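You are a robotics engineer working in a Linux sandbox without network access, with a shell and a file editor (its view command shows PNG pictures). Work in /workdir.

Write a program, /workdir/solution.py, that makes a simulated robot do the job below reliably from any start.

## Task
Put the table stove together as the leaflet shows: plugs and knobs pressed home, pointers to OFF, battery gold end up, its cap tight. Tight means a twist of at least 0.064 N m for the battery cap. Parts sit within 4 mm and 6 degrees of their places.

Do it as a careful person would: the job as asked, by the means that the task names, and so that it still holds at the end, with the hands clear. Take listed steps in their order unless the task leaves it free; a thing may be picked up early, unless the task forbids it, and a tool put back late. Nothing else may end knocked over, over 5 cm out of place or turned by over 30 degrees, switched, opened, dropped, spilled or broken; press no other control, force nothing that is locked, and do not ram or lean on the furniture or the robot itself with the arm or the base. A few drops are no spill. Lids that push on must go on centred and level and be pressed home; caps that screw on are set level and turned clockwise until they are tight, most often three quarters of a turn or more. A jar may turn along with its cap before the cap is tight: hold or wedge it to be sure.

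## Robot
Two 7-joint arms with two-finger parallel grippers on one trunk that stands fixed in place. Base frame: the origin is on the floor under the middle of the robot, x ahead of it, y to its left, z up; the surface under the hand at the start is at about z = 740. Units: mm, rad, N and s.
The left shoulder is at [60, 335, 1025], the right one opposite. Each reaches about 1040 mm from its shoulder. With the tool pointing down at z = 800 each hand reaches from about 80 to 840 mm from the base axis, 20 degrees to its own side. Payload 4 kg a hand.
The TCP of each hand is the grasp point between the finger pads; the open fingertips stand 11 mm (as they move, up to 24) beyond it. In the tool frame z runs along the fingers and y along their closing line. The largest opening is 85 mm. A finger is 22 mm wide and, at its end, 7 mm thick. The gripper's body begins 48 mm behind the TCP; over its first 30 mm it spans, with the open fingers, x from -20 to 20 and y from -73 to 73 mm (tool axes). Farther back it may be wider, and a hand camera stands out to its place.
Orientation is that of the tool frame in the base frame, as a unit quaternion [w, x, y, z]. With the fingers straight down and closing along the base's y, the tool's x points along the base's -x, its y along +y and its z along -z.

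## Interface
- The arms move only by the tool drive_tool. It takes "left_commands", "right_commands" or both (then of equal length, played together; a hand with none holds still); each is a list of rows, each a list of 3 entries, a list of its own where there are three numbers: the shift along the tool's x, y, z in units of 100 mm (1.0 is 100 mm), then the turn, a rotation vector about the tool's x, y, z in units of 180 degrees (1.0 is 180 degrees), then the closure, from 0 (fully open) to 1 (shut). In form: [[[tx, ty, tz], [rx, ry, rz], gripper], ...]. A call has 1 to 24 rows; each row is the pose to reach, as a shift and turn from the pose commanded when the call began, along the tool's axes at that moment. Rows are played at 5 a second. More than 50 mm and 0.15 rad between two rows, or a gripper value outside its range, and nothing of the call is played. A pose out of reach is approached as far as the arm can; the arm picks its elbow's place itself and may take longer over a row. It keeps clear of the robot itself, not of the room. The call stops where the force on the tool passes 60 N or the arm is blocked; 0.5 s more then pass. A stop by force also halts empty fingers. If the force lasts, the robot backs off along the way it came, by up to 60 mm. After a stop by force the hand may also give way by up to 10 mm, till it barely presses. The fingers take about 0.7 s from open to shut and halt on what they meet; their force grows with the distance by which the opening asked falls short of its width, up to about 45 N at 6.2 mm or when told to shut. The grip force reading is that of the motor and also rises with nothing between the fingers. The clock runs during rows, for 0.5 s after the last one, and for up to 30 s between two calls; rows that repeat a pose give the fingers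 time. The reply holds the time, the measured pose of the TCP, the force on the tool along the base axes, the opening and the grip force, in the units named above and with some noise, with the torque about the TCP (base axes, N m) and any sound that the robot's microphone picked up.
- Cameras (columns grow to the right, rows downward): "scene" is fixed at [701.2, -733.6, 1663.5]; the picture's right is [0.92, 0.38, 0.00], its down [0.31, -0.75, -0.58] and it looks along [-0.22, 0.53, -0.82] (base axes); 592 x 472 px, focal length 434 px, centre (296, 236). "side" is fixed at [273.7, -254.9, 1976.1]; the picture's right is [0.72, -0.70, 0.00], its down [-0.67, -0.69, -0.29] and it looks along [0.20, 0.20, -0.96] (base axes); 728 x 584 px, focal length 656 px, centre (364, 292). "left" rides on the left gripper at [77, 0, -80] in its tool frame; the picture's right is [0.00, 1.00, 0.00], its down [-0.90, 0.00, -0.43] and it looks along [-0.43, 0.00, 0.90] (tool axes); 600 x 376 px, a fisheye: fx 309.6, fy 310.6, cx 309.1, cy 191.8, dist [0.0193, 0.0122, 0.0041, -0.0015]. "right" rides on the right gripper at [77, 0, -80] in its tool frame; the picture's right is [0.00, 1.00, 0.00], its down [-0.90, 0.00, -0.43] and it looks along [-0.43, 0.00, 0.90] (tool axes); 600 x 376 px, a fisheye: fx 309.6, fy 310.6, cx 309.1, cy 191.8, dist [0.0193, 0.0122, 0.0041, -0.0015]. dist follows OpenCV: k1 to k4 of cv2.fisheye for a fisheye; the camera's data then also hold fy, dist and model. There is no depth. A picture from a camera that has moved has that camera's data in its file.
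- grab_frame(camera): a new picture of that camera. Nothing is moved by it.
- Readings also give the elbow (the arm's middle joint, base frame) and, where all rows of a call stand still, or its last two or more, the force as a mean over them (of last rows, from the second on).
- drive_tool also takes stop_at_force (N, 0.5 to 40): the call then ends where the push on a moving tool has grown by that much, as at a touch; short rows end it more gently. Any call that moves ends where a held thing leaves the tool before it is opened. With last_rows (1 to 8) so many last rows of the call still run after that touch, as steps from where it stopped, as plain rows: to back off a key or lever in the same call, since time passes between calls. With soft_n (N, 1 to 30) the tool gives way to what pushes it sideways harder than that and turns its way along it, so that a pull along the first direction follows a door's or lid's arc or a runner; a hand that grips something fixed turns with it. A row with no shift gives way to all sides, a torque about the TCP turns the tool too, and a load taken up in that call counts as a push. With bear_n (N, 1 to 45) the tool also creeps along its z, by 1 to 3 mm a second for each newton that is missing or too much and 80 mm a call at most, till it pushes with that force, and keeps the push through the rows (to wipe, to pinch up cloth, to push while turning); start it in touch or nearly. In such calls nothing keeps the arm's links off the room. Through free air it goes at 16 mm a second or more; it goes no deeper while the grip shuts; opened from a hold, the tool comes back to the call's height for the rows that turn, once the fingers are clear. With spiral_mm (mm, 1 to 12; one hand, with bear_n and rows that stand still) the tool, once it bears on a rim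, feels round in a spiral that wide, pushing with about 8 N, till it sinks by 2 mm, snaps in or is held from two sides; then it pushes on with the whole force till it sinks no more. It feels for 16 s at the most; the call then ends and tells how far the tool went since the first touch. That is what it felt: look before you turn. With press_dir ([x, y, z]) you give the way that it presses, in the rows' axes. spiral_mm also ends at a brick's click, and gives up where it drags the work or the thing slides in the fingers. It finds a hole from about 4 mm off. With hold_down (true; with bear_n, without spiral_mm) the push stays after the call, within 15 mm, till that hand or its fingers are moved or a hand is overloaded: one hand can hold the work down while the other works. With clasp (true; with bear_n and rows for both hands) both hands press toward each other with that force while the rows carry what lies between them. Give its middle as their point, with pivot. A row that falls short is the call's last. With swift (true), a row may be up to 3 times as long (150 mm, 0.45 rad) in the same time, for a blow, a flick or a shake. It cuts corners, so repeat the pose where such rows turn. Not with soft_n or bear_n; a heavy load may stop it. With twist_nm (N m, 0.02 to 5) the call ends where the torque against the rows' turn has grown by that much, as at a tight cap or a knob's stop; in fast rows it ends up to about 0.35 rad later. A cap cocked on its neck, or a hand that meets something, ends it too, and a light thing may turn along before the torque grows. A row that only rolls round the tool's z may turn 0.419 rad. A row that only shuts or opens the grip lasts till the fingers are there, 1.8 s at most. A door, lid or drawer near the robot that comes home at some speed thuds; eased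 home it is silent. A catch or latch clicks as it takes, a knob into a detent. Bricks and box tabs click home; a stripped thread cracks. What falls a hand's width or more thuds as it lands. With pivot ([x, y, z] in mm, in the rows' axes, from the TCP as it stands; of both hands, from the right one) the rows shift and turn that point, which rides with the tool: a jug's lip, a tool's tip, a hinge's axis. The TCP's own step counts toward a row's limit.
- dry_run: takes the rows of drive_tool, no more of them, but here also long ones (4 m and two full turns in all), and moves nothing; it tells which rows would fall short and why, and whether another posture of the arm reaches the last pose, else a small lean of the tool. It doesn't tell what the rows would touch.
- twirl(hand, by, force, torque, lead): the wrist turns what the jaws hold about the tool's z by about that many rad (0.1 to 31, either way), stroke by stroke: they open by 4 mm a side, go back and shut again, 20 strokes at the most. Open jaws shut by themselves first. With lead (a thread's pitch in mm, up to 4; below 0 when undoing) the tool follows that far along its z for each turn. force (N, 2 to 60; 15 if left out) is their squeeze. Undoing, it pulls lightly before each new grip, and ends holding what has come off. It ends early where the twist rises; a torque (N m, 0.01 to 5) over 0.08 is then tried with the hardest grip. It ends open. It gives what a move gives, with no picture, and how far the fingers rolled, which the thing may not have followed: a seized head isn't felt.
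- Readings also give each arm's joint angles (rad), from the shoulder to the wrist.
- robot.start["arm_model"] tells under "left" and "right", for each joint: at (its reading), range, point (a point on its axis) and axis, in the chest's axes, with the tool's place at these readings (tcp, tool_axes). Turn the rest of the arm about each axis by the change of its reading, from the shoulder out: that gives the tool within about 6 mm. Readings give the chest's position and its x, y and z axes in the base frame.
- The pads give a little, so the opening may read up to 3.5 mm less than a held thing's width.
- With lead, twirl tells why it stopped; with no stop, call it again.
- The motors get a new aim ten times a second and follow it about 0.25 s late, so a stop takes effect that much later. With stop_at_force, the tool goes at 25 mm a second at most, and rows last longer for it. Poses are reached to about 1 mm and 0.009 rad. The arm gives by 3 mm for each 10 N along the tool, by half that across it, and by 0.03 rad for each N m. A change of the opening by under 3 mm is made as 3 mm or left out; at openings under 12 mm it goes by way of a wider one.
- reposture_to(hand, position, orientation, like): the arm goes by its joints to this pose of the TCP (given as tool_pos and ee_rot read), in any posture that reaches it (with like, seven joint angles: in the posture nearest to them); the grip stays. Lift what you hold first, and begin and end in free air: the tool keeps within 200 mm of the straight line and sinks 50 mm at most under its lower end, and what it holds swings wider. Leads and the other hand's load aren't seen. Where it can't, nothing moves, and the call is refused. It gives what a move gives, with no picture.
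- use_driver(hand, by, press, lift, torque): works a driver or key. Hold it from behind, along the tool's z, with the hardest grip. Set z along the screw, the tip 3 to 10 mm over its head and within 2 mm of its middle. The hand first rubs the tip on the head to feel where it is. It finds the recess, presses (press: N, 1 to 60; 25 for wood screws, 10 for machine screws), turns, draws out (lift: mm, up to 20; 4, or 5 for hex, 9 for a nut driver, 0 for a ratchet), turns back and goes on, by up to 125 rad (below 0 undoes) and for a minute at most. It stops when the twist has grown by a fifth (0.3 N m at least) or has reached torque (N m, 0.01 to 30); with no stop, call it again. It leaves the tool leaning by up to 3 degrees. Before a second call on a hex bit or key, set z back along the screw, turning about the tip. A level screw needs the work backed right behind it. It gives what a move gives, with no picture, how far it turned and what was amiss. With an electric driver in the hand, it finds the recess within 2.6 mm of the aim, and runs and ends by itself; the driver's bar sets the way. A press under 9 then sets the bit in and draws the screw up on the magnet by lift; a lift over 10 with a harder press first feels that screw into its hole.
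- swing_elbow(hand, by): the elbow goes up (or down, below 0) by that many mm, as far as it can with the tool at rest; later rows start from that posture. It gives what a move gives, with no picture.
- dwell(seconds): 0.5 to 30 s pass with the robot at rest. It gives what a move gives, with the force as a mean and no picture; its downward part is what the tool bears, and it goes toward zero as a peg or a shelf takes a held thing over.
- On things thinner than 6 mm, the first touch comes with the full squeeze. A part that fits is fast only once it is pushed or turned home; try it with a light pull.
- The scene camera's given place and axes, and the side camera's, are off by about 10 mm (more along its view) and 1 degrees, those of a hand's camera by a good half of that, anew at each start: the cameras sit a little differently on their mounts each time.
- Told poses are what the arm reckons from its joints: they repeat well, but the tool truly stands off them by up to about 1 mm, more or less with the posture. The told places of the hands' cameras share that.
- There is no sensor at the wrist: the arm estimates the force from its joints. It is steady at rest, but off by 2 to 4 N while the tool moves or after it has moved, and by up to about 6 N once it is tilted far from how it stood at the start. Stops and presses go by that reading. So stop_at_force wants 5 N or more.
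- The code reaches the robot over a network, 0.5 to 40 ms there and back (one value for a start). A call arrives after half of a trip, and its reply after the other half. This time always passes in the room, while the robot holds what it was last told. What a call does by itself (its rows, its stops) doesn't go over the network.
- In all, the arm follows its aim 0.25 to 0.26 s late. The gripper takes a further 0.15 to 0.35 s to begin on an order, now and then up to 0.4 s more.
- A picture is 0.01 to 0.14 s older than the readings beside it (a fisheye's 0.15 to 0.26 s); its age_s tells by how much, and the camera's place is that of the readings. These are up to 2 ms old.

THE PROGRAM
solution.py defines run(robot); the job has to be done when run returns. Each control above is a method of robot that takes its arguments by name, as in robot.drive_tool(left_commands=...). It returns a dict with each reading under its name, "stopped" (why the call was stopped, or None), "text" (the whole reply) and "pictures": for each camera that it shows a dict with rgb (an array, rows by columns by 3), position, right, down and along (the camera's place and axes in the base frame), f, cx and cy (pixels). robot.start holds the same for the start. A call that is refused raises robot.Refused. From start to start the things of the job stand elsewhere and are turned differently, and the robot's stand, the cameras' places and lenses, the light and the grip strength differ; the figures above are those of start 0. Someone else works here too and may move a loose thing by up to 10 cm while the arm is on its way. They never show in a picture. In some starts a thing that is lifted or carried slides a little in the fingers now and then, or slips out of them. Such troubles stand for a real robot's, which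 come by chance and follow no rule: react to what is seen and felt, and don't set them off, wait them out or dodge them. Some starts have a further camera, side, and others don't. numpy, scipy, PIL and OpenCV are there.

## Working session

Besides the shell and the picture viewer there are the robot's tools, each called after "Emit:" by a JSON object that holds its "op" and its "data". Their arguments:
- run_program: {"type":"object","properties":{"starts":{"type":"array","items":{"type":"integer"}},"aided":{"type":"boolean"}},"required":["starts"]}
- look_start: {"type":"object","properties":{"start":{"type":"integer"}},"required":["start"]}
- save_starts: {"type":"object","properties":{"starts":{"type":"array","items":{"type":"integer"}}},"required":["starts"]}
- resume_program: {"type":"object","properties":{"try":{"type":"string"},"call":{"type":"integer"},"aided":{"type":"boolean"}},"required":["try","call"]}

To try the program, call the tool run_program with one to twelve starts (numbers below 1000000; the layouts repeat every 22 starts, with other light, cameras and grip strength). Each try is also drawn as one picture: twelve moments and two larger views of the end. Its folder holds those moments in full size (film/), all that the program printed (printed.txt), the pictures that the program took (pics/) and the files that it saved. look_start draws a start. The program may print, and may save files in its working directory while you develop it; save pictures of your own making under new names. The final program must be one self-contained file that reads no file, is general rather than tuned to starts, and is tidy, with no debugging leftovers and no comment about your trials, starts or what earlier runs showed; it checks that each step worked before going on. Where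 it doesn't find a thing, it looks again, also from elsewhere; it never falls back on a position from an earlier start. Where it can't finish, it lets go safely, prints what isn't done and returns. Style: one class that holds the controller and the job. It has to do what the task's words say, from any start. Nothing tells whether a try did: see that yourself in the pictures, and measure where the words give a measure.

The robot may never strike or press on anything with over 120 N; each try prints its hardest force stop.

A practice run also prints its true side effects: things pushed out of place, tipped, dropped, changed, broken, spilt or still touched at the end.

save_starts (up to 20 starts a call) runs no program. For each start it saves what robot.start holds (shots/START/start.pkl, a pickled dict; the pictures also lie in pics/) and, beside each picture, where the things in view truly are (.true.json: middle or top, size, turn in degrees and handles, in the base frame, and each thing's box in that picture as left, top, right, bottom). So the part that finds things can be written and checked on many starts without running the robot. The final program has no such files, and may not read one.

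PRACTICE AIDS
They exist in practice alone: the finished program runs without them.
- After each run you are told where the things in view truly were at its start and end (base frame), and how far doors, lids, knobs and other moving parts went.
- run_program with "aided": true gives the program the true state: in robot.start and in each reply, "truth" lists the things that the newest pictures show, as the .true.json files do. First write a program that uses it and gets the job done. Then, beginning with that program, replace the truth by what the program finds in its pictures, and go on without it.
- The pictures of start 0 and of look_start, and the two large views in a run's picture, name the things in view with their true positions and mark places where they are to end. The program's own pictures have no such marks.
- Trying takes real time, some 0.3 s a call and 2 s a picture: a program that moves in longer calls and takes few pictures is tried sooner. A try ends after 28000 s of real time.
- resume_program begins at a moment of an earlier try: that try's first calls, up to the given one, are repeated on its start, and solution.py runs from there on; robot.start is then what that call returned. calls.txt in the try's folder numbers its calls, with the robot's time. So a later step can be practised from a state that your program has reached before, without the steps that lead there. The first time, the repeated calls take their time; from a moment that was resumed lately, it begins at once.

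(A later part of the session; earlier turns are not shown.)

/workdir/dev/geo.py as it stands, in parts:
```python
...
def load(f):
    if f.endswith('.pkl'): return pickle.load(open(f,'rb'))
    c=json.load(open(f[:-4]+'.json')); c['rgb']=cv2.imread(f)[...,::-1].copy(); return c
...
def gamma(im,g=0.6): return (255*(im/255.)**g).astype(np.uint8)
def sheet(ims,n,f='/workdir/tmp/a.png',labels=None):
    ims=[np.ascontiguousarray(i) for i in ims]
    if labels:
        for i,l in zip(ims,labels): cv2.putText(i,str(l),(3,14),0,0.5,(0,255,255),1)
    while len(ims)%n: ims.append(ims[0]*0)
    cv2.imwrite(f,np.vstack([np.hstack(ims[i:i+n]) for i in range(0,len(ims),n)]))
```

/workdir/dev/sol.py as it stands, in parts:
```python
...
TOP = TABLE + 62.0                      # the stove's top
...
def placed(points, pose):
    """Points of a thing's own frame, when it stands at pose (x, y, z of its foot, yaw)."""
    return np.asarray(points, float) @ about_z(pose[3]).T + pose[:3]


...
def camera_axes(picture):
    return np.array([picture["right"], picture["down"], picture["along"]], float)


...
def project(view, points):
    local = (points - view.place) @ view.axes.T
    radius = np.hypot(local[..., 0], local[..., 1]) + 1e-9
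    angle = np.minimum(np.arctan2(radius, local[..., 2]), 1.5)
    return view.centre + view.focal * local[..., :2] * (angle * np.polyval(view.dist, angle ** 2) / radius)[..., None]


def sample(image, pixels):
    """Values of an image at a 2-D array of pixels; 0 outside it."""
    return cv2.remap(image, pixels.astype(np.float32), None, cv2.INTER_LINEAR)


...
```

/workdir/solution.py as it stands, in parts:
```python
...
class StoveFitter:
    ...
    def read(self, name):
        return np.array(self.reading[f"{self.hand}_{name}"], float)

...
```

Emit:
{"op": "run_program", "data": {"starts": [73,74,75,76,77,78,79,80,81,82,83,84], "aided": false}}

```text
start 73: the program ran to its end; ended at 840 s after 438 calls; force stops 0; side effects: none; picture: runs/033_start73/film.png
truly, at the start (base frame, mm): table stove middle [540.0, -12.0, 789.0], turned -90.0 degrees; burner throat middle [834.0, -21.0, 754.0], turned 24.0 degrees; drip tray middle [388.0, 436.0, 746.0], turned -178.0 degrees; big burner head middle [747.0, 128.0, 751.0], turned -89.0 degrees; big burner cap middle [740.0, 244.0, 746.0], turned -9.0 degrees; round pan rest middle [612.0, 424.0, 772.0], turned 14.0 degrees; chrome knob ring middle [357.0, 286.0, 743.0], turned -98.0 degrees; burner throat middle [737.0, -45.0, 754.0], turned 153.0 degrees; drip tray middle [386.0, -485.0, 746.0], turned -117.0 degrees; small burner head middle [728.0, -227.0, 751.0], turned -93.0 degrees; small burner cap middle [732.0, 33.0, 746.0], turned 79.0 degrees; round pan rest middle [777.0, -419.0, 772.0], turned -124.0 degrees; chrome knob ring middle [436.0, -321.0, 743.0], turned -117.0 degrees; simmer cap middle [804.0, -255.0, 749.0], turned 179.0 degrees; ignition battery middle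 [515.0, 288.0, 765.0], turned -148.0 degrees; spark plug middle [333.0, 65.0, 770.0], turned -66.0 degrees
truly, at the end (base frame, mm): table stove middle [540.0, -12.0, 789.0], turned -90.0 degrees; burner throat middle [570.0, 121.0, 816.0], turned 54.0 degrees; drip tray middle [569.0, 121.0, 808.0], turned 138.0 degrees; big burner head middle [571.0, 121.0, 831.0], turned -90.0 degrees; big burner cap middle [571.0, 122.0, 843.0], turned -25.0 degrees; round pan rest middle [571.0, 122.0, 834.0], turned 0.0 degrees; chrome knob ring middle [442.0, 46.0, 805.0], turned -113.0 degrees; burner throat middle [570.0, -119.0, 816.0], turned 139.0 degrees; drip tray middle [569.0, -119.0, 808.0], turned -75.0 degrees; small burner head middle [571.0, -119.0, 831.0], turned -93.0 degrees; small burner cap middle [572.0, -119.0, 843.0], turned 49.0 degrees; round pan rest middle [571.0, -119.0, 834.0], turned -90.0 degrees; chrome knob ring middle [442.0, -45.0, 805.0], turned -87.0 degrees; simmer cap middle [572.0, 122.0, 850.0], turned -151.0 degrees; ignition battery middle [445.0, -180.0, 809.0], turned 156.0 degrees; spark plug middle [612.0, -120.0, 809.0], turned -155.0 degrees
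The stove is put together.

start 74: the program ran to its end; ended at 847 s after 442 calls; force stops 0; side effects: none; picture: runs/033_start74/film.png
truly, at the start (base frame, mm): table stove middle [540.0, 87.0, 789.0], turned -90.0 degrees; burner throat middle [835.0, 418.0, 754.0], turned -136.0 degrees; drip tray middle [375.0, 545.0, 746.0], turned -3.0 degrees; big burner head middle [751.0, 281.0, 751.0], turned 169.0 degrees; big burner cap middle [705.0, 430.0, 746.0], turned -20.0 degrees; round pan rest middle [560.0, 484.0, 772.0], turned -89.0 degrees; chrome knob ring middle [366.0, 219.0, 743.0], turned -2.0 degrees; burner throat middle [815.0, 65.0, 754.0], turned 17.0 degrees; drip tray middle [402.0, -351.0, 746.0], turned -174.0 degrees; small burner head middle [541.0, -221.0, 751.0], turned -8.0 degrees; small burner cap middle [769.0, -109.0, 746.0], turned -113.0 degrees; round pan rest middle [836.0, -273.0, 772.0], turned 168.0 degrees; chrome knob ring middle [355.0, -78.0, 743.0], turned -118.0 degrees; simmer cap middle [773.0, 189.0, 749.0], turned -55.0 degrees; ignition battery middle [299.0, 136.0, 765.0], turned -41.0 degrees; spark plug middle [367.0, 146.0, 770.0], turned -86.0 degrees
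truly, at the end (base frame, mm): table stove middle [540.0, 88.0, 789.0], turned -90.0 degrees; burner throat middle [571.0, 220.0, 816.0], turned -151.0 degrees; drip tray middle [571.0, 221.0, 808.0], turned -47.0 degrees; big burner head middle [571.0, 221.0, 831.0], turned 154.0 degrees; big burner cap middle [570.0, 221.0, 843.0], turned -50.0 degrees; round pan rest middle [570.0, 222.0, 834.0], turned -179.0 degrees; chrome knob ring middle [442.0, 146.0, 805.0], turned -17.0 degrees; burner throat middle [570.0, -19.0, 816.0], turned 3.0 degrees; drip tray middle [570.0, -20.0, 808.0], turned -113.0 degrees; small burner head middle [571.0, -19.0, 831.0], turned 7.0 degrees; small burner cap middle [571.0, -19.0, 843.0], turned -98.0 degrees; round pan rest middle [572.0, -19.0, 834.0], turned 180.0 degrees; chrome knob ring middle [442.0, 55.0, 805.0], turned 122.0 degrees; simmer cap middle [570.0, 221.0, 850.0], turned -55.0 degrees; ignition battery middle [445.0, -79.0, 809.0], turned -85.0 degrees; spark plug middle [612.0, -20.0, 809.0], turned -26.0 degrees
The stove is put together.

start 75: the program ran to its end; ended at 801 s after 425 calls; force stops 0; side effects: none; picture: runs/033_start75/film.png
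truly, at the start (base frame, mm): table stove middle [490.0, 38.0, 789.0], turned -90.0 degrees; burner throat middle [670.0, 81.0, 754.0], turned 102.0 degrees; drip tray middle [335.0, 484.0, 746.0], turned -91.0 degrees; big burner head middle [714.0, 185.0, 751.0], turned 135.0 degrees; big burner cap middle [763.0, 372.0, 746.0], turned 172.0 degrees; round pan rest middle [540.0, 492.0, 772.0], turned 76.0 degrees; chrome knob ring middle [282.0, 328.0, 743.0], turned -22.0 degrees; burner throat middle [756.0, 13.0, 754.0], turned -176.0 degrees; drip tray middle [347.0, -339.0, 746.0], turned -97.0 degrees; small burner head middle [675.0, -6.0, 751.0], turned 69.0 degrees; small burner cap middle [689.0, -128.0, 746.0], turned -18.0 degrees; round pan rest middle [559.0, -358.0, 772.0], turned -71.0 degrees; chrome knob ring middle [295.0, -56.0, 743.0], turned -73.0 degrees; simmer cap middle [633.0, 328.0, 749.0], turned -143.0 degrees; ignition battery middle [306.0, -210.0, 765.0], turned 67.0 degrees; spark plug middle [260.0, 133.0, 770.0], turned -83.0 degrees
truly, at the end (base frame, mm): table stove middle [490.0, 38.0, 789.0], turned -90.0 degrees; burner throat middle [520.0, 170.0, 816.0], turned 100.0 degrees; drip tray middle [520.0, 171.0, 808.0], turned -136.0 degrees; big burner head middle [520.0, 171.0, 831.0], turned 135.0 degrees; big burner cap middle [520.0, 171.0, 843.0], turned 157.0 degrees; round pan rest middle [521.0, 171.0, 834.0], turned 0.0 degrees; chrome knob ring middle [392.0, 96.0, 805.0], turned -52.0 degrees; burner throat middle [520.0, -70.0, 816.0], turned 169.0 degrees; drip tray middle [520.0, -71.0, 808.0], turned -84.0 degrees; small burner head middle [520.0, -70.0, 831.0], turned 39.0 degrees; small burner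 cap middle [521.0, -70.0, 843.0], turned -3.0 degrees; round pan rest middle [521.0, -69.0, 834.0], turned 0.0 degrees; chrome knob ring middle [392.0, 5.0, 805.0], turned -73.0 degrees; simmer cap middle [520.0, 171.0, 850.0], turned 172.0 degrees; ignition battery middle [395.0, -130.0, 809.0], turned 68.0 degrees; stove knob middle [392.0, 95.0, 823.0], turned -90.0 degrees
The stove is put together.

start 76: the program ran to its end; ended at 1030 s after 524 calls; force stops 0; side effects: none; picture: runs/033_start76/film.png
truly, at the start (base frame, mm): table stove middle [475.0, -25.0, 789.0], turned -89.0 degrees; burner throat middle [673.0, 23.0, 754.0], turned -64.0 degrees; drip tray middle [324.0, 347.0, 746.0], turned 97.0 degrees; big burner head middle [761.0, 22.0, 751.0], turned 79.0 degrees; big burner cap middle [739.0, 203.0, 746.0], turned -152.0 degrees; round pan rest middle [693.0, 406.0, 772.0], turned -35.0 degrees; chrome knob ring middle [282.0, 137.0, 743.0], turned -22.0 degrees; burner throat middle [646.0, 143.0, 754.0], turned -13.0 degrees; drip tray middle [307.0, -490.0, 746.0], turned -8.0 degrees; small burner head middle [667.0, -238.0, 751.0], turned 170.0 degrees; small burner cap middle [663.0, -413.0, 746.0], turned 83.0 degrees; round pan rest middle [534.0, -570.0, 772.0], turned 19.0 degrees; chrome knob ring middle [294.0, -209.0, 743.0], turned -101.0 degrees; simmer cap middle [675.0, -139.0, 749.0], turned -26.0 degrees; ignition battery middle [379.0, -381.0, 765.0], turned 9.0 degrees; spark plug middle [278.0, -22.0, 770.0], turned -81.0 degrees
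truly, at the end (base frame, mm): table stove middle [475.0, -25.0, 789.0], turned -89.0 degrees; burner throat middle [507.0, -132.0, 816.0], turned -94.0 degrees; drip tray middle [505.0, 108.0, 808.0], turned 100.0 degrees; big burner head middle [504.0, 107.0, 831.0], turned 94.0 degrees; big burner cap middle [504.0, 107.0, 843.0], turned -169.0 degrees; round pan rest middle [505.0, 108.0, 834.0], turned -89.0 degrees; chrome knob ring middle [376.0, 31.0, 805.0], turned -7.0 degrees; burner throat middle [504.0, 107.0, 816.0], turned -43.0 degrees; drip tray middle [507.0, -134.0, 808.0], turned 22.0 degrees; small burner head middle [507.0, -133.0, 831.0], turned 165.0 degrees; small burner cap middle [507.0, -133.0, 843.0], turned 128.0 degrees; round pan rest middle [507.0, -132.0, 834.0], turned 1.0 degrees; chrome knob ring middle [378.0, -59.0, 805.0], turned -26.0 degrees; simmer cap middle [504.0, 106.0, 850.0], turned 4.0 degrees; ignition battery middle [383.0, -195.0, 809.0], turned 44.0 degrees; spark plug middle [549.0, -132.0, 809.0], turned -139.0 degrees
Mishap: the right hand was stopped: stopped in row 5 (right hand): the held thing left the tool; the commanded pose is now the measured one.
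Mishap: the right hand was stopped: stopped in row 11 (right hand): the held thing left the tool; the commanded pose is now the measured one.
The stove is put together.

start 77: the program ran to its end; ended at 1029 s after 509 calls; force stops 0; side effects: none; picture: runs/033_start77/film.png
truly, at the start (base frame, mm): table stove middle [490.0, -62.0, 789.0], turned -90.0 degrees; burner throat middle [618.0, 242.0, 754.0], turned 170.0 degrees; drip tray middle [422.0, 352.0, 746.0], turned 44.0 degrees; big burner head middle [749.0, 70.0, 751.0], turned -95.0 degrees; big burner cap middle [751.0, 202.0, 746.0], turned -29.0 degrees; round pan rest middle [669.0, 406.0, 772.0], turned -37.0 degrees; chrome knob ring middle [280.0, 75.0, 743.0], turned -104.0 degrees; burner throat middle [720.0, -72.0, 754.0], turned -146.0 degrees; drip tray middle [364.0, -475.0, 746.0], turned 100.0 degrees; small burner head middle [718.0, -175.0, 751.0], turned -26.0 degrees; small burner cap middle [712.0, -368.0, 746.0], turned 71.0 degrees; round pan rest middle [558.0, -420.0, 772.0], turned -90.0 degrees; chrome knob ring middle [293.0, -152.0, 743.0], turned -20.0 degrees; simmer cap middle [789.0, -198.0, 749.0], turned -19.0 degrees; ignition battery middle [334.0, 135.0, 765.0], turned 153.0 degrees; spark plug middle [311.0, -4.0, 770.0], turned -93.0 degrees
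truly, at the end (base frame, mm): table stove middle [490.0, -62.0, 789.0], turned -90.0 degrees; burner throat middle [520.0, 71.0, 816.0], turned -161.0 degrees; drip tray middle [519.0, 71.0, 808.0], turned -3.0 degrees; big burner head middle [520.0, 71.0, 831.0], turned -109.0 degrees; big burner cap middle [520.0, 72.0, 843.0], turned -91.0 degrees; round pan rest middle [521.0, 72.0, 834.0], turned -90.0 degrees; chrome knob ring middle [392.0, -5.0, 805.0], turned -119.0 degrees; burner throat middle [520.0, -170.0, 816.0], turned -149.0 degrees; drip tray middle [519.0, -169.0, 808.0], turned 146.0 degrees; small burner head middle [520.0, -169.0, 831.0], turned -29.0 degrees; small burner cap middle [521.0, -168.0, 843.0], turned 83.0 degrees; round pan rest middle [521.0, -169.0, 834.0], turned 0.0 degrees; chrome knob ring middle [392.0, -95.0, 805.0], turned -36.0 degrees; simmer cap middle [520.0, 71.0, 850.0], turned 10.0 degrees; ignition battery middle [395.0, -230.0, 809.0], turned -167.0 degrees; spark plug middle [562.0, -170.0, 809.0], turned -154.0 degrees
Mishap: the left hand was stopped: stopped in row 6 (left hand): the held thing left the tool; the commanded pose is now the measured one.
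The stove is put together.

start 78: the program ran to its end; ended at 956 s after 485 calls; force stops 0; side effects: none; picture: runs/033_start78/film.png
truly, at the start (base frame, mm): table stove middle [490.0, 37.0, 789.0], turned -90.0 degrees; burner throat middle [537.0, 337.0, 754.0], turned -101.0 degrees; drip tray middle [366.0, 430.0, 746.0], turned -94.0 degrees; big burner head middle [698.0, 186.0, 751.0], turned -91.0 degrees; big burner cap middle [758.0, 398.0, 746.0], turned -134.0 degrees; round pan rest middle [563.0, 524.0, 772.0], turned -78.0 degrees; chrome knob ring middle [309.0, 199.0, 743.0], turned -72.0 degrees; burner throat middle [767.0, -218.0, 754.0], turned -164.0 degrees; drip tray middle [368.0, -422.0, 746.0], turned -33.0 degrees; small burner head middle [670.0, -101.0, 751.0], turned -75.0 degrees; small burner cap middle [669.0, -211.0, 746.0], turned -11.0 degrees; round pan rest middle [710.0, -378.0, 772.0], turned 28.0 degrees; chrome knob ring middle [310.0, -89.0, 743.0], turned 176.0 degrees; simmer cap middle [655.0, 258.0, 749.0], turned -121.0 degrees; ignition battery middle [255.0, -60.0, 765.0], turned 62.0 degrees; spark plug middle [276.0, 82.0, 770.0], turned -88.0 degrees
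truly, at the end (base frame, mm): table stove middle [490.0, 37.0, 789.0], turned -90.0 degrees; burner throat middle [520.0, 170.0, 816.0], turned -177.0 degrees; drip tray middle [520.0, 170.0, 808.0], turned 162.0 degrees; big burner head middle [521.0, 170.0, 831.0], turned -91.0 degrees; big burner cap middle [521.0, 169.0, 843.0], turned -149.0 degrees; round pan rest middle [522.0, 170.0, 834.0], turned -180.0 degrees; chrome knob ring middle [392.0, 95.0, 805.0], turned -42.0 degrees; burner throat middle [521.0, -70.0, 816.0], turned -137.0 degrees; drip tray middle [521.0, -71.0, 808.0], turned 11.0 degrees; small burner head middle [521.0, -71.0, 831.0], turned -61.0 degrees; small burner cap middle [521.0, -71.0, 843.0], turned 4.0 degrees; round pan rest middle [519.0, -70.0, 834.0], turned 90.0 degrees; chrome knob ring middle [392.0, 5.0, 805.0], turned -154.0 degrees; simmer cap middle [522.0, 169.0, 850.0], turned -139.0 degrees; ignition battery middle [395.0, -130.0, 809.0], turned 66.0 degrees; spark plug middle [563.0, -70.0, 809.0], turned -146.0 degrees
Mishap: the left hand was stopped: stopped in row 5 (left hand): the held thing left the tool; the commanded pose is now the measured one.
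The stove is put together.

start 79: the program ran to its end; ended at 794 s after 425 calls; force stops 0; side effects: none; picture: runs/033_start79/film.png
truly, at the start (base frame, mm): table stove middle [490.0, 38.0, 789.0], turned -90.0 degrees; burner throat middle [700.0, 107.0, 754.0], turned -99.0 degrees; drip tray middle [300.0, 440.0, 746.0], turned -169.0 degrees; big burner head middle [687.0, 271.0, 751.0], turned 179.0 degrees; big burner cap middle [788.0, 381.0, 746.0], turned 136.0 degrees; round pan rest middle [526.0, 394.0, 772.0], turned -83.0 degrees; chrome knob ring middle [316.0, 194.0, 743.0], turned -19.0 degrees; burner throat middle [678.0, 33.0, 754.0], turned -87.0 degrees; drip tray middle [450.0, -397.0, 746.0], turned 164.0 degrees; small burner head middle [687.0, -75.0, 751.0], turned -118.0 degrees; small burner cap middle [711.0, -234.0, 746.0], turned -97.0 degrees; round pan rest middle [711.0, -397.0, 772.0], turned -105.0 degrees; chrome knob ring middle [305.0, -121.0, 743.0], turned -47.0 degrees; simmer cap middle [800.0, 272.0, 749.0], turned -15.0 degrees; ignition battery middle [264.0, 192.0, 765.0], turned 92.0 degrees; spark plug middle [309.0, 124.0, 770.0], turned -95.0 degrees
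truly, at the end (base frame, mm): table stove middle [490.0, 38.0, 789.0], turned -90.0 degrees; burner throat middle [520.0, 170.0, 816.0], turned -99.0 degrees; drip tray middle [519.0, 170.0, 808.0], turned 174.0 degrees; big burner head middle [520.0, 170.0, 831.0], turned 164.0 degrees; big burner cap middle [521.0, 170.0, 843.0], turned 121.0 degrees; round pan rest middle [522.0, 169.0, 834.0], turned -180.0 degrees; chrome knob ring middle [392.0, 95.0, 805.0], turned 26.0 degrees; burner throat middle [521.0, -70.0, 816.0], turned -102.0 degrees; drip tray middle [520.0, -70.0, 808.0], turned -169.0 degrees; small burner head middle [522.0, -70.0, 831.0], turned -103.0 degrees; small burner cap middle [522.0, -71.0, 843.0], turned -83.0 degrees; round pan rest middle [522.0, -70.0, 834.0], turned -90.0 degrees; chrome knob ring middle [392.0, 5.0, 805.0], turned -31.0 degrees; simmer cap middle [520.0, 170.0, 850.0], turned -30.0 degrees; ignition battery middle [395.0, -130.0, 809.0], turned -19.0 degrees; spark plug middle [563.0, -70.0, 809.0], turned -21.0 degrees
The stove is put together.

start 80: the program ran to its end; ended at 824 s after 429 calls; force stops 0; side effects: none; picture: runs/033_start80/film.png
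truly, at the start (base frame, mm): table stove middle [534.0, 26.0, 789.0], turned -88.0 degrees; burner throat middle [757.0, 194.0, 754.0], turned 113.0 degrees; drip tray middle [371.0, 425.0, 746.0], turned -157.0 degrees; big burner head middle [737.0, 86.0, 751.0], turned 76.0 degrees; big burner cap middle [666.0, 346.0, 746.0], turned 33.0 degrees; round pan rest middle [621.0, 562.0, 772.0], turned 44.0 degrees; chrome knob ring middle [344.0, 223.0, 743.0], turned 2.0 degrees; burner throat middle [727.0, -46.0, 754.0], turned -79.0 degrees; drip tray middle [434.0, -343.0, 746.0], turned -86.0 degrees; small burner head middle [755.0, -118.0, 751.0], turned -20.0 degrees; small burner cap middle [753.0, -205.0, 746.0], turned -97.0 degrees; round pan rest middle [649.0, -371.0, 772.0], turned -160.0 degrees; chrome knob ring middle [328.0, -124.0, 743.0], turned 61.0 degrees; simmer cap middle [819.0, -253.0, 749.0], turned -13.0 degrees; ignition battery middle [298.0, 175.0, 765.0], turned -108.0 degrees; spark plug middle [355.0, 79.0, 770.0], turned -92.0 degrees
truly, at the end (base frame, mm): table stove middle [534.0, 26.0, 789.0], turned -88.0 degrees; burner throat middle [560.0, 160.0, 816.0], turned 113.0 degrees; drip tray middle [559.0, 159.0, 808.0], turned 170.0 degrees; big burner head middle [560.0, 160.0, 831.0], turned 76.0 degrees; big burner cap middle [560.0, 160.0, 843.0], turned -12.0 degrees; round pan rest middle [559.0, 160.0, 834.0], turned 2.0 degrees; chrome knob ring middle [434.0, 81.0, 805.0], turned -28.0 degrees; burner throat middle [567.0, -80.0, 816.0], turned -34.0 degrees; drip tray middle [568.0, -81.0, 808.0], turned -56.0 degrees; small burner head middle [567.0, -80.0, 831.0], turned -5.0 degrees; small burner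 cap middle [568.0, -81.0, 843.0], turned -82.0 degrees; round pan rest middle [568.0, -81.0, 834.0], turned -88.0 degrees; chrome knob ring middle [437.0, -10.0, 805.0], turned 60.0 degrees; simmer cap middle [560.0, 159.0, 850.0], turned 47.0 degrees; ignition battery middle [445.0, -144.0, 809.0], turned -130.0 degrees; spark plug middle [610.0, -79.0, 809.0], turned -156.0 degrees
The stove is put together.

start 81: the program ran to its end; ended at 1227 s after 581 calls; force stops 0; side effects: none; picture: runs/033_start81/film.png
truly, at the start (base frame, mm): table stove middle [540.0, -12.0, 789.0], turned -90.0 degrees; burner throat middle [758.0, 150.0, 754.0], turned -88.0 degrees; drip tray middle [415.0, 451.0, 746.0], turned -99.0 degrees; big burner head middle [791.0, 66.0, 751.0], turned -65.0 degrees; big burner cap middle [818.0, 329.0, 746.0], turned -41.0 degrees; round pan rest middle [627.0, 379.0, 772.0], turned -98.0 degrees; chrome knob ring middle [329.0, 115.0, 743.0], turned -97.0 degrees; burner throat middle [814.0, -81.0, 754.0], turned 17.0 degrees; drip tray middle [390.0, -408.0, 746.0], turned -96.0 degrees; small burner head middle [733.0, -167.0, 751.0], turned -88.0 degrees; small burner cap middle [773.0, -259.0, 746.0], turned -94.0 degrees; round pan rest middle [631.0, -387.0, 772.0], turned 178.0 degrees; chrome knob ring middle [345.0, -125.0, 743.0], turned -120.0 degrees; simmer cap middle [800.0, -27.0, 749.0], turned 87.0 degrees; ignition battery middle [382.0, 210.0, 765.0], turned -156.0 degrees; spark plug middle [357.0, 45.0, 770.0], turned -97.0 degrees
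truly, at the end (base frame, mm): table stove middle [540.0, -12.0, 789.0], turned -90.0 degrees; burner throat middle [570.0, 120.0, 816.0], turned -88.0 degrees; drip tray middle [568.0, 121.0, 808.0], turned -146.0 degrees; big burner head middle [570.0, 120.0, 831.0], turned -65.0 degrees; big burner cap middle [569.0, 120.0, 843.0], turned -58.0 degrees; round pan rest middle [570.0, 120.0, 834.0], turned -180.0 degrees; chrome knob ring middle [442.0, 46.0, 805.0], turned -112.0 degrees; burner throat middle [570.0, -119.0, 816.0], turned -13.0 degrees; drip tray middle [569.0, -120.0, 808.0], turned -65.0 degrees; small burner head middle [570.0, -119.0, 831.0], turned -88.0 degrees; small burner cap middle [570.0, -119.0, 843.0], turned -79.0 degrees; round pan rest middle [571.0, -120.0, 834.0], turned 90.0 degrees; chrome knob ring middle [442.0, -45.0, 805.0], turned -120.0 degrees; simmer cap middle [569.0, 120.0, 850.0], turned 117.0 degrees; ignition battery middle [445.0, -180.0, 809.0], turned 142.0 degrees; spark plug middle [612.0, -120.0, 809.0], turned -159.0 degrees
Mishap: the left hand was stopped: stopped in row 4 (left hand): the held thing left the tool; the commanded pose is now the measured one.
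Mishap: the left hand was stopped: stopped in row 9 (left hand): the held thing left the tool; the commanded pose is now the measured one.
Mishap: the right hand was stopped: stopped in row 5 (right hand): the held thing left the tool; the commanded pose is now the measured one.
The stove is put together.

start 82: the program ran to its end; ended at 830 s after 433 calls; force stops 0; side effects: none; picture: runs/033_start82/film.png
truly, at the start (base frame, mm): table stove middle [502.0, -26.0, 789.0], turned -89.0 degrees; burner throat middle [716.0, 52.0, 754.0], turned -144.0 degrees; drip tray middle [424.0, 374.0, 746.0], turned 178.0 degrees; big burner head middle [727.0, 146.0, 751.0], turned -84.0 degrees; big burner cap middle [700.0, 261.0, 746.0], turned -90.0 degrees; round pan rest middle [646.0, 425.0, 772.0], turned 112.0 degrees; chrome knob ring middle [309.0, 127.0, 743.0], turned -117.0 degrees; burner throat middle [753.0, -367.0, 754.0], turned -2.0 degrees; drip tray middle [336.0, -412.0, 746.0], turned -92.0 degrees; small burner head middle [699.0, -26.0, 751.0], turned 162.0 degrees; small burner cap middle [695.0, -287.0, 746.0], turned -35.0 degrees; round pan rest middle [547.0, -384.0, 772.0], turned 89.0 degrees; chrome knob ring middle [308.0, -116.0, 743.0], turned -108.0 degrees; simmer cap middle [818.0, 243.0, 749.0], turned -45.0 degrees; ignition battery middle [320.0, 25.0, 765.0], turned -103.0 degrees; spark plug middle [268.0, 57.0, 770.0], turned -90.0 degrees
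truly, at the end (base frame, mm): table stove middle [502.0, -26.0, 789.0], turned -89.0 degrees; burner throat middle [529.0, 107.0, 816.0], turned -129.0 degrees; drip tray middle [528.0, 108.0, 808.0], turned 146.0 degrees; big burner head middle [529.0, 108.0, 831.0], turned -68.0 degrees; big burner cap middle [528.0, 108.0, 843.0], turned -120.0 degrees; round pan rest middle [528.0, 108.0, 834.0], turned 91.0 degrees; chrome knob ring middle [403.0, 30.0, 805.0], turned -101.0 degrees; burner throat middle [535.0, -132.0, 816.0], turned 28.0 degrees; drip tray middle [535.0, -133.0, 808.0], turned -79.0 degrees; small burner head middle [534.0, -133.0, 831.0], turned 161.0 degrees; small burner cap middle [534.0, -133.0, 843.0], turned -5.0 degrees; round pan rest middle [534.0, -132.0, 834.0], turned -179.0 degrees; chrome knob ring middle [405.0, -61.0, 805.0], turned -108.0 degrees; simmer cap middle [528.0, 108.0, 850.0], turned -75.0 degrees; ignition battery middle [411.0, -197.0, 809.0], turned -154.0 degrees; spark plug middle [577.0, -132.0, 809.0], turned -157.0 degrees
The stove is put together.

start 83: the program ran to its end; ended at 817 s after 429 calls; force stops 0; side effects: none; picture: runs/033_start83/film.png
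truly, at the start (base frame, mm): table stove middle [530.0, 77.0, 789.0], turned -91.0 degrees; burner throat middle [742.0, 63.0, 754.0], turned -104.0 degrees; drip tray middle [420.0, 586.0, 746.0], turned 171.0 degrees; big burner head middle [794.0, 181.0, 751.0], turned -7.0 degrees; big burner cap middle [734.0, 364.0, 746.0], turned 35.0 degrees; round pan rest middle [641.0, 571.0, 772.0], turned 107.0 degrees; chrome knob ring middle [470.0, 374.0, 743.0], turned -81.0 degrees; burner throat middle [850.0, -135.0, 754.0], turned -6.0 degrees; drip tray middle [435.0, -368.0, 746.0], turned -178.0 degrees; small burner head middle [809.0, -9.0, 751.0], turned 105.0 degrees; small burner cap middle [757.0, -237.0, 746.0], turned -158.0 degrees; round pan rest middle [617.0, -280.0, 772.0], turned -90.0 degrees; chrome knob ring middle [317.0, -32.0, 743.0], turned 1.0 degrees; simmer cap middle [763.0, -145.0, 749.0], turned -129.0 degrees; ignition battery middle [364.0, -92.0, 765.0], turned 51.0 degrees; spark plug middle [323.0, 200.0, 770.0], turned -89.0 degrees
truly, at the end (base frame, mm): table stove middle [530.0, 77.0, 789.0], turned -91.0 degrees; burner throat middle [563.0, 208.0, 816.0], turned -104.0 degrees; drip tray middle [563.0, 210.0, 808.0], turned 111.0 degrees; big burner head middle [563.0, 208.0, 831.0], turned -6.0 degrees; big burner cap middle [562.0, 208.0, 843.0], turned 20.0 degrees; round pan rest middle [563.0, 209.0, 834.0], turned -1.0 degrees; chrome knob ring middle [433.0, 137.0, 805.0], turned 174.0 degrees; burner throat middle [558.0, -31.0, 816.0], turned 10.0 degrees; drip tray middle [558.0, -33.0, 808.0], turned -132.0 degrees; small burner head middle [558.0, -32.0, 831.0], turned 105.0 degrees; small burner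 cap middle [557.0, -32.0, 843.0], turned -143.0 degrees; round pan rest middle [557.0, -31.0, 834.0], turned -91.0 degrees; chrome knob ring middle [431.0, 46.0, 805.0], turned 0.0 degrees; simmer cap middle [562.0, 208.0, 850.0], turned -84.0 degrees; ignition battery middle [432.0, -89.0, 809.0], turned 77.0 degrees; spark plug middle [601.0, -32.0, 809.0], turned -158.0 degrees
The stove is put together.

start 84: the program ran to its end; ended at 825 s after 433 calls; force stops 0; side effects: none; picture: runs/033_start84/film.png
truly, at the start (base frame, mm): table stove middle [490.0, 88.0, 789.0], turned -90.0 degrees; burner throat middle [600.0, 393.0, 754.0], turned 51.0 degrees; drip tray middle [338.0, 506.0, 746.0], turned -139.0 degrees; big burner head middle [734.0, 264.0, 751.0], turned 90.0 degrees; big burner cap middle [709.0, 358.0, 746.0], turned -108.0 degrees; round pan rest middle [586.0, 572.0, 772.0], turned -115.0 degrees; chrome knob ring middle [271.0, 324.0, 743.0], turned -159.0 degrees; burner throat middle [746.0, -24.0, 754.0], turned -178.0 degrees; drip tray middle [398.0, -292.0, 746.0], turned 175.0 degrees; small burner head middle [664.0, -49.0, 751.0], turned -91.0 degrees; small burner cap middle [710.0, -143.0, 746.0], turned 100.0 degrees; round pan rest middle [645.0, -340.0, 772.0], turned 156.0 degrees; chrome knob ring middle [266.0, -3.0, 743.0], turned 113.0 degrees; simmer cap middle [670.0, 31.0, 749.0], turned 60.0 degrees; ignition battery middle [305.0, -63.0, 765.0], turned 130.0 degrees; spark plug middle [295.0, 140.0, 770.0], turned -90.0 degrees
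truly, at the end (base frame, mm): table stove middle [490.0, 88.0, 789.0], turned -90.0 degrees; burner throat middle [521.0, 220.0, 816.0], turned 36.0 degrees; drip tray middle [519.0, 220.0, 808.0], turned 178.0 degrees; big burner head middle [520.0, 220.0, 831.0], turned 90.0 degrees; big burner cap middle [520.0, 220.0, 843.0], turned -123.0 degrees; round pan rest middle [521.0, 220.0, 834.0], turned -180.0 degrees; chrome knob ring middle [392.0, 146.0, 805.0], turned 169.0 degrees; burner throat middle [520.0, -19.0, 816.0], turned -178.0 degrees; drip tray middle [521.0, -19.0, 808.0], turned -169.0 degrees; small burner head middle [521.0, -19.0, 831.0], turned -61.0 degrees; small burner cap middle [521.0, -19.0, 843.0], turned 115.0 degrees; round pan rest middle [521.0, -19.0, 834.0], turned 180.0 degrees; chrome knob ring middle [392.0, 55.0, 805.0], turned 83.0 degrees; simmer cap middle [520.0, 221.0, 850.0], turned 60.0 degrees; ignition battery middle [395.0, -80.0, 809.0], turned 99.0 degrees; spark plug middle [562.0, -20.0, 809.0], turned -159.0 degrees
The stove is put together.
```

```bash
cd /workdir; cp solution.py bak/solution_033.py; ls runs/033_start73 runs/033_start73/film; ls runs/033_start73/pics | tail -12; python -c "
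from PIL import Image;import glob
for f in sorted(glob.glob('runs/033_start73/film/*.png'))+['runs/033_start73/film.png']: print(f,Image.open(f).size)"; tail -40 runs/033_start73/calls.txt | cut -c1-220; du -sh .
```

```text
runs/033_start73:
calls.txt
film
film.png
pics
printed.txt
solution.py

runs/033_start73/film:
00_0s.png
01_39s.png
02_68s.png
03_101s.png
04_149s.png
05_187s.png
06_262s.png
07_326s.png
08_453s.png
09_624s.png
10_694s.png
11_840s.png
456_left.json
456_left.png
461_left.json
461_left.png
466_left.json
466_left.png
484_left.json
484_left.png
486_left.json
486_left.png
489_right.json
489_right.png
runs/033_start73/film/00_0s.png (640, 400)
runs/033_start73/film/01_39s.png (640, 400)
runs/033_start73/film/02_68s.png (640, 400)
runs/033_start73/film/03_101s.png (640, 400)
runs/033_start73/film/04_149s.png (640, 400)
runs/033_start73/film/05_187s.png (640, 400)
runs/033_start73/film/06_262s.png (640, 400)
runs/033_start73/film/07_326s.png (640, 400)
runs/033_start73/film/08_453s.png (640, 400)
runs/033_start73/film/09_624s.png (640, 400)
runs/033_start73/film/10_694s.png (640, 400)
runs/033_start73/film/11_840s.png (640, 400)
runs/033_start73/film.png (1280, 1000)
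399 673.6 s grab_frame
400 675.4 s drive_tool
401 680.5 s drive_tool
402 681.9 s drive_tool
403 683.2 s drive_tool
404 685.1 s drive_tool
405 685.2 s grab_frame
406 689.2 s drive_tool
407 689.3 s grab_frame
408 691.0 s drive_tool
409 694.0 s drive_tool
410 694.9 s drive_tool
411 694.9 s grab_frame
412 696.5 s drive_tool
413 698.0 s drive_tool
414 699.6 s drive_tool
415 703.9 s drive_tool
416 703.9 s grab_frame
417 705.9 s drive_tool
418 708.3 s drive_tool
419 709.6 s drive_tool
420 711.0 s drive_tool
421 713.1 s drive_tool
422 714.9 s drive_tool
423 778.4 s twirl
424 779.3 s drive_tool
425 815.7 s twirl
426 816.6 s drive_tool
427 818.0 s drive_tool
428 819.5 s drive_tool
429 822.5 s drive_tool
430 823.6 s drive_tool
431 825.8 s drive_tool
432 825.8 s grab_frame
433 828.6 s drive_tool
434 828.7 s grab_frame
435 832.5 s drive_tool
436 836.2 s drive_tool
437 836.2 s grab_frame
438 840.0 s drive_tool
3.4G	.
```

View /workdir/runs/033_start81/film.png

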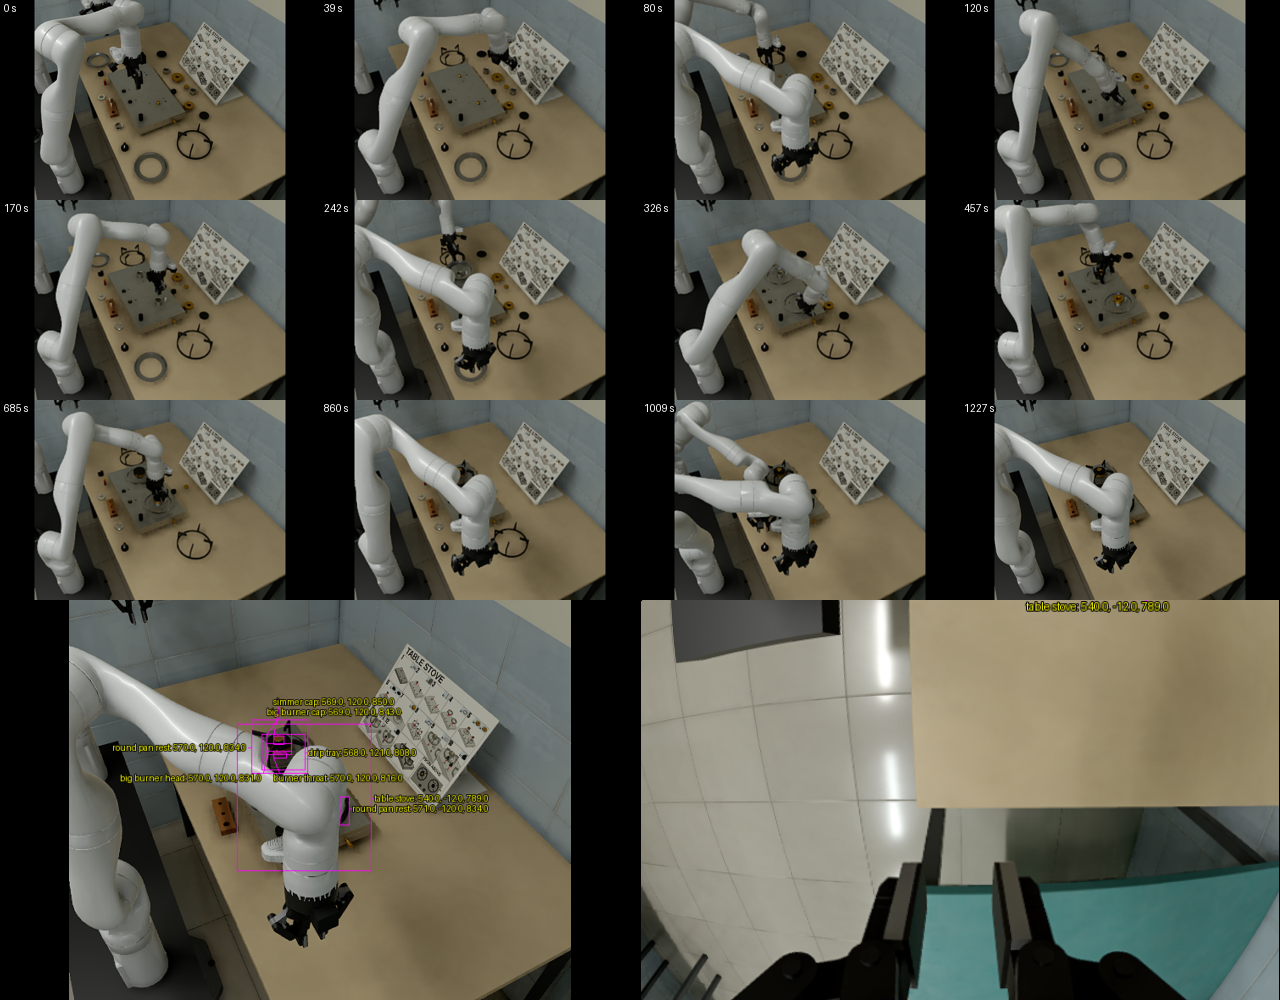

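```bash
cd /workdir; cat runs/033_start73/pics/489_right.json; echo; ls runs/033_start73/pics | grep png | tr '\n' ' '; echo; grep -c grab_frame runs/033_start73/calls.txt; for s in $(seq 73 84); do echo $s $(grep -B1 twirl runs/033_start$s/calls.txt | awk '/twirl/{printf "%.0f ", $2-p} {p=$2}'); done
```

```text
{"position": [609.4, -82.0, 1049.6], "right": [0.705, -0.7092, 0.0008], "down": [-0.6402, -0.6358, 0.4311], "along": [-0.3052, -0.3045, -0.9022], "f": 309.6, "cx": 309.1, "cy": 191.8, "fy": 310.6, "dist": [0.0193, 0.0122, 0.0041, -0.0015], "model": "fisheye", "age_s": 0.156}
000_left.png 000_right.png 000_scene.png 000_side.png 004_left.png 006_left.png 009_left.png 011_left.png 015_left.png 018_left.png 022_right.png 024_right.png 027_right.png 029_right.png 033_right.png 036_right.png 039_right.png 044_right.png 050_right.png 058_right.png 061_right.png 066_right.png 072_right.png 079_right.png 082_right.png 086_right.png 093_right.png 117_right.png 121_left.png 126_left.png 131_left.png 158_left.png 161_left.png 165_left.png 171_left.png 178_left.png 181_right.png 186_right.png 191_right.png 198_right.png 201_left.png 206_left.png 211_left.png 218_left.png 221_right.png 226_right.png 231_right.png 238_right.png 241_left.png 245_left.png 251_left.png 257_left.png 259_left.png 264_left.png 269_left.png 275_left.png 279_right.png 283_right.png 285_right.png 287_right.png 292_right.png 297_right.png 303_right.png 307_left.png 311_left.png 316_left.png 323_left.png 326_right.png 330_right.png 335_right.png 342_right.png 344_right.png 348_right.png 354_right.png 360_right.png 363_left.png 367_left.png 373_left.png 379_left.png 381_left.png 385_left.png 391_left.png 408_left.png 410_left.png 415_left.png 420_left.png 437_left.png 439_left.png 443_left.png 448_left.png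 454_left.png 456_left.png 461_left.png 466_left.png 484_left.png 486_left.png 489_right.png 
93
73 64 36
74 64 26
75 66 27
76 65 26
77 66 26
78 64 27
79 64 25
80 64 27
81 64 26
82 66 27
83 64 26
84 64 27
```

```bash
cd /workdir/dev; cat > endchk.py <<'E'
# rectified end views: both knobs (x up = OFF), battery before its cap, cap
from T import *
ST={73:(540,-12,0),74:(540,88,0),75:(490,38,0),76:(475,-25,.8),77:(490,-62,0),78:(490,37,0),79:(490,38,0),80:(534,26,1.8),81:(540,-12,0),82:(502,-26,1.4),83:(530,77,-1.2),84:(490,88,0)}
def V(f):
    c=json.load(open(f[:-3]+'json')); return Record(f=f,place=np.array(c['position']),axes=camera_axes(c),focal=np.array([c['f'],c['fy']]),centre=np.array([c['cx'],c['cy']]),dist=np.r_[np.array(c['dist'])[::-1],1])
ims=[];lab=[]
for s,(x,y,a) in ST.items():
    st=np.array([x,y+12.5,TOP,np.radians(a)]); vs=[V(f) for f in sorted(glob.glob(f'/workdir/runs/033_start{s}/pics/*.png'))[4:]]
    def aimed(p):
        return [v for v in vs if np.linalg.norm(project(v,p)-[309,128])<42 and np.linalg.norm(v.place-p)<215]
    for nm,c,k,h in ('knobL',(-98,45,35),-1,30),('knobR',(-98,-45,35),-1,30),('battery',(-95,-180,32),-3,24),('cap',(-95,-180,40),-1,24):
        p=placed(c,st); A=aimed(p)
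        if nm=='battery': v=vs[-7]
        elif nm=='cap': v=vs[-3]
        else: v=A[k]
        im=cv2.imread(v.f); g=np.linspace(h,-h,150)
        P=placed(np.stack(np.meshgrid(g+c[0],g+c[1],[c[2]],indexing='ij'),-1)[:,:,0],st); r=sample(im,project(v,P)); t=''
        if 'knob' in nm:
            L=r.astype(float).mean(2); w=L[25:95,55:95]; m=(w>0.6*w.max()+0.4*np.median(w)).astype(np.uint8); n,lb,stt,_=cv2.connectedComponentsWithStats(m); i=lb[np.unravel_index(w.argmax(),w.shape)]
            q=np.argwhere(lb==i); u=np.linalg.svd(q-q.mean(0))[2][0]; t=' %.1f'%np.degrees(np.arctan(u[1]/u[0])); print(s,nm,t)
        ims.append(gamma(r,.75)); lab.append(f'{s} {nm}{t}')
sheet(ims,8,labels=lab)
E
OMP_NUM_THREADS=1 python endchk.py | tr '\n' ';'
```

```text
73 knobL  2.1;73 knobR  1.0;74 knobL  0.9;74 knobR  -0.4;75 knobL  0.2;75 knobR  -0.1;76 knobL  0.4;76 knobR  72.9;77 knobL  1.3;77 knobR  0.0;78 knobL  0.3;78 knobR  0.2;79 knobL  0.2;79 knobR  -0.2;80 knobL  -57.6;80 knobR  2.0;81 knobL  1.2;81 knobR  -1.3;82 knobL  0.0;82 knobR  -86.6;83 knobL  76.1;83 knobR  1.0;84 knobL  -0.0;84 knobR  0.0;
```

View /workdir/tmp/a.png

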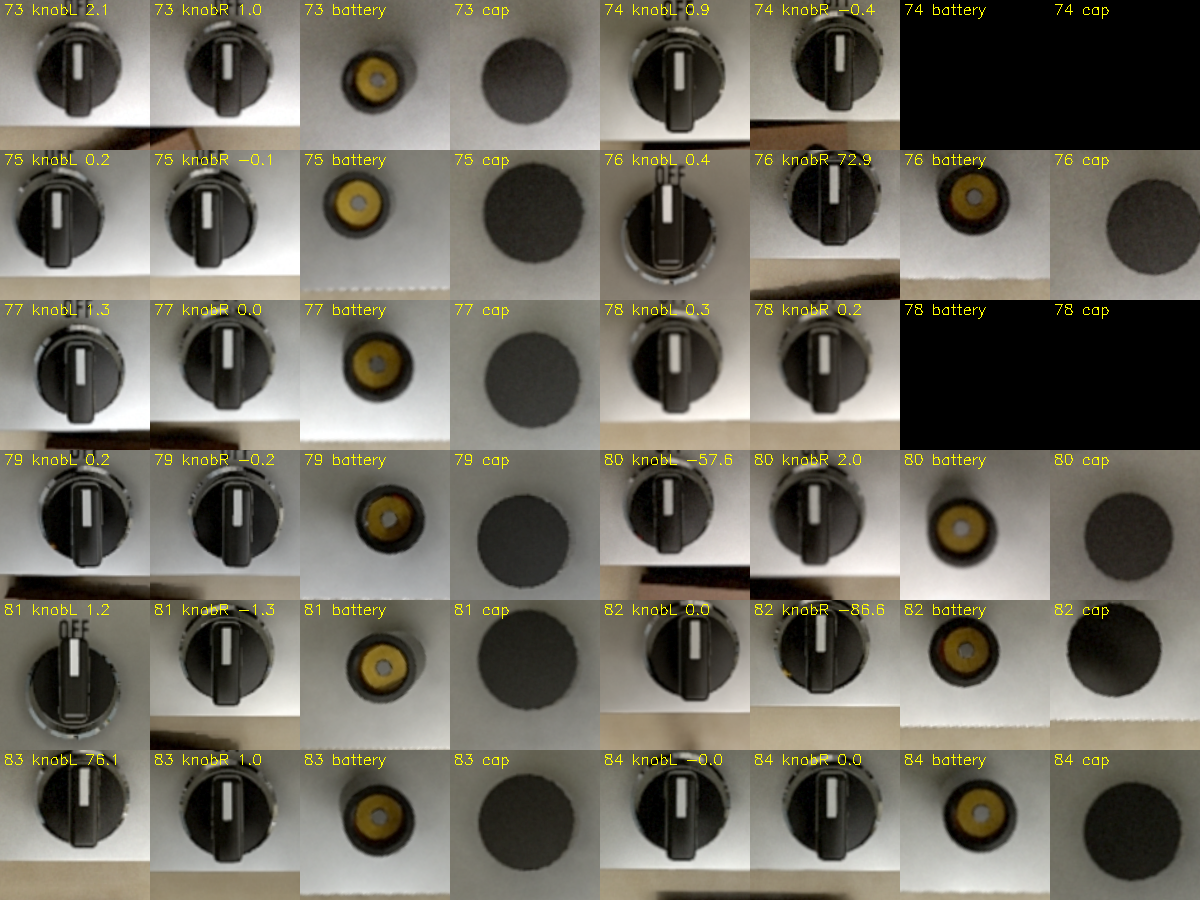

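```bash
cd /workdir/dev; python - <<'E'
s=open('endchk.py').read()
s=s.replace("""        if nm=='battery': v=vs[-7]
        elif nm=='cap': v=vs[-3]
""","""        last=[i for i,w in enumerate(vs) if w is aimed(placed((-95,-180,40),st))[-1]][0]
        if nm=='battery': v=vs[last-4]
        elif nm=='cap': v=vs[last]
""")
s=s.replace("w=L[25:95,55:95];","D=cv2.distanceTransform(cv2.morphologyEx((L<np.percentile(L,30)*.5+np.percentile(L,70)*.5).astype(np.uint8),cv2.MORPH_CLOSE,np.ones((1,17))),cv2.DIST_L2,5); D[:35]=0; D[105:]=0; cy,cx=np.unravel_index(D.argmax(),D.shape); w=L[max(cy-32,0):cy+15,cx-14:cx+14];")
s=s.replace("for s,(x,y,a) in ST.items():","for s,(x,y,a) in [(k,ST[k]) for k in (74,76,78,80,82,83)]:")
open('endchk2.py','w').write(s)
E
OMP_NUM_THREADS=1 python endchk2.py | tr '\n' ';'; cd ..; echo; cmp solution.py runs/033_start84/solution.py && echo same; grep -nE "open\(|pickle|truth|np\.load|imread|imwrite|start [0-9]|trial|debug" solution.py; grep -n "^class \|print(" solution.py; grep -n "#" solution.py | cut -c1-150
```

```text
74 knobL  1.0;74 knobR  -0.8;76 knobL  -0.1;76 knobR  0.0;78 knobL  0.4;78 knobR  0.7;80 knobL  0.8;80 knobR  1.6;82 knobL  -0.1;82 knobR  -0.2;83 knobL  -1.2;83 knobR  0.3;
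same
1057:class StoveFitter:
1686:            print(f"A {part.name} was pressed hard but was not heard to snap home.")
1743:                print(f"Mishap: the {part.name} is not seen on its seat.")
1745:                print(f"Mishap: {mishap}.")
1804:            print("The stove is put together.")
1806:            print(f"Stopped, since {mishap}. Not done: {', '.join(step.name for step in steps)}.")
17:TOP = TABLE + 62.0                      # the stove's top
18:EAVES = TOP + 27.0                      # below this there is room under the burner heads and the pan rests
22:CAMERA = np.array([77.0, 0.0, -80.0])  # in the tool's frame
25:# Log RGB to lightness, warmth and redness; a tone weighs these to tell a thing from what lies round it.
32:# ---------------------------------------------------------------- geometry
91:# ---------------------------------------------------------------- cameras
166:# ---------------------------------------------------------------- outlines
167:# An outline is an array of rows: point, tangent and tone. Seen from above, its inside is on the tangent's left.
244:# ---------------------------------------------------------------- the stove and its parts
308:# Places on the stove's top, in its frame: x away from the robot, y to the left.
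312:STUDS = [[30, y, 0] + 46 * level(angle) for y in (120, -120) for angle in ALL_ROUND[2::8]]     # centre the trays
315:THREAD = 5.7                            # how far the battery cap goes down as it is screwed on
368:# ---------------------------------------------------------------- finding things
611:# ---------------------------------------------------------------- choosing grips
613:BLOCKED = 20.0                          # the cost of a pose in which the hand would touch something
771:# ---------------------------------------------------------------- parts that have fallen
772:# A fallen part is a set of cylinders (radius, z0, z1) on one axis; a negative radius is a hole.
773:# Guesses of how it lies are rows of six: the middle of its first cylinder, and its axis.
829:    if any(tone):                                       # the stove's top can outshine a grey or pale part
981:    if name in ("throat", "spark plug", "battery"):     # from end to end
1047:# ---------------------------------------------------------------- the robot at work
1049:# Poses of the left hand (x, y, z, heading, lean); the right hand's are their mirror images.
1054:MEETING = np.array([540.0, 0.0, 990.0])  # where one hand gives a part to the other
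1068:    # ------------------------------------------------------------ moving the working hand
1202:    # ------------------------------------------------------------ looking
1340:            self.forget(*self.on_table())               # it may have been taken for something else
1343:    # ------------------------------------------------------------ getting a fallen part back
1495:    # ------------------------------------------------------------ taking a part
1569:    # ------------------------------------------------------------ mounting it
1588:        if base.pose[2] == TOP or np.linalg.norm(offset) > 5:   # parts higher up have play of their own
1597:        expected[:3] += 1.3 * unit(expected[:3] - view.place)       # it looks a little farther off than it is
1621:                if on_rim and KINDS[step.onto].look:        # feeling about drags a loose base aside: ease it back
1699:            if tight:                                   # cocked on its neck: undo it and start again
```

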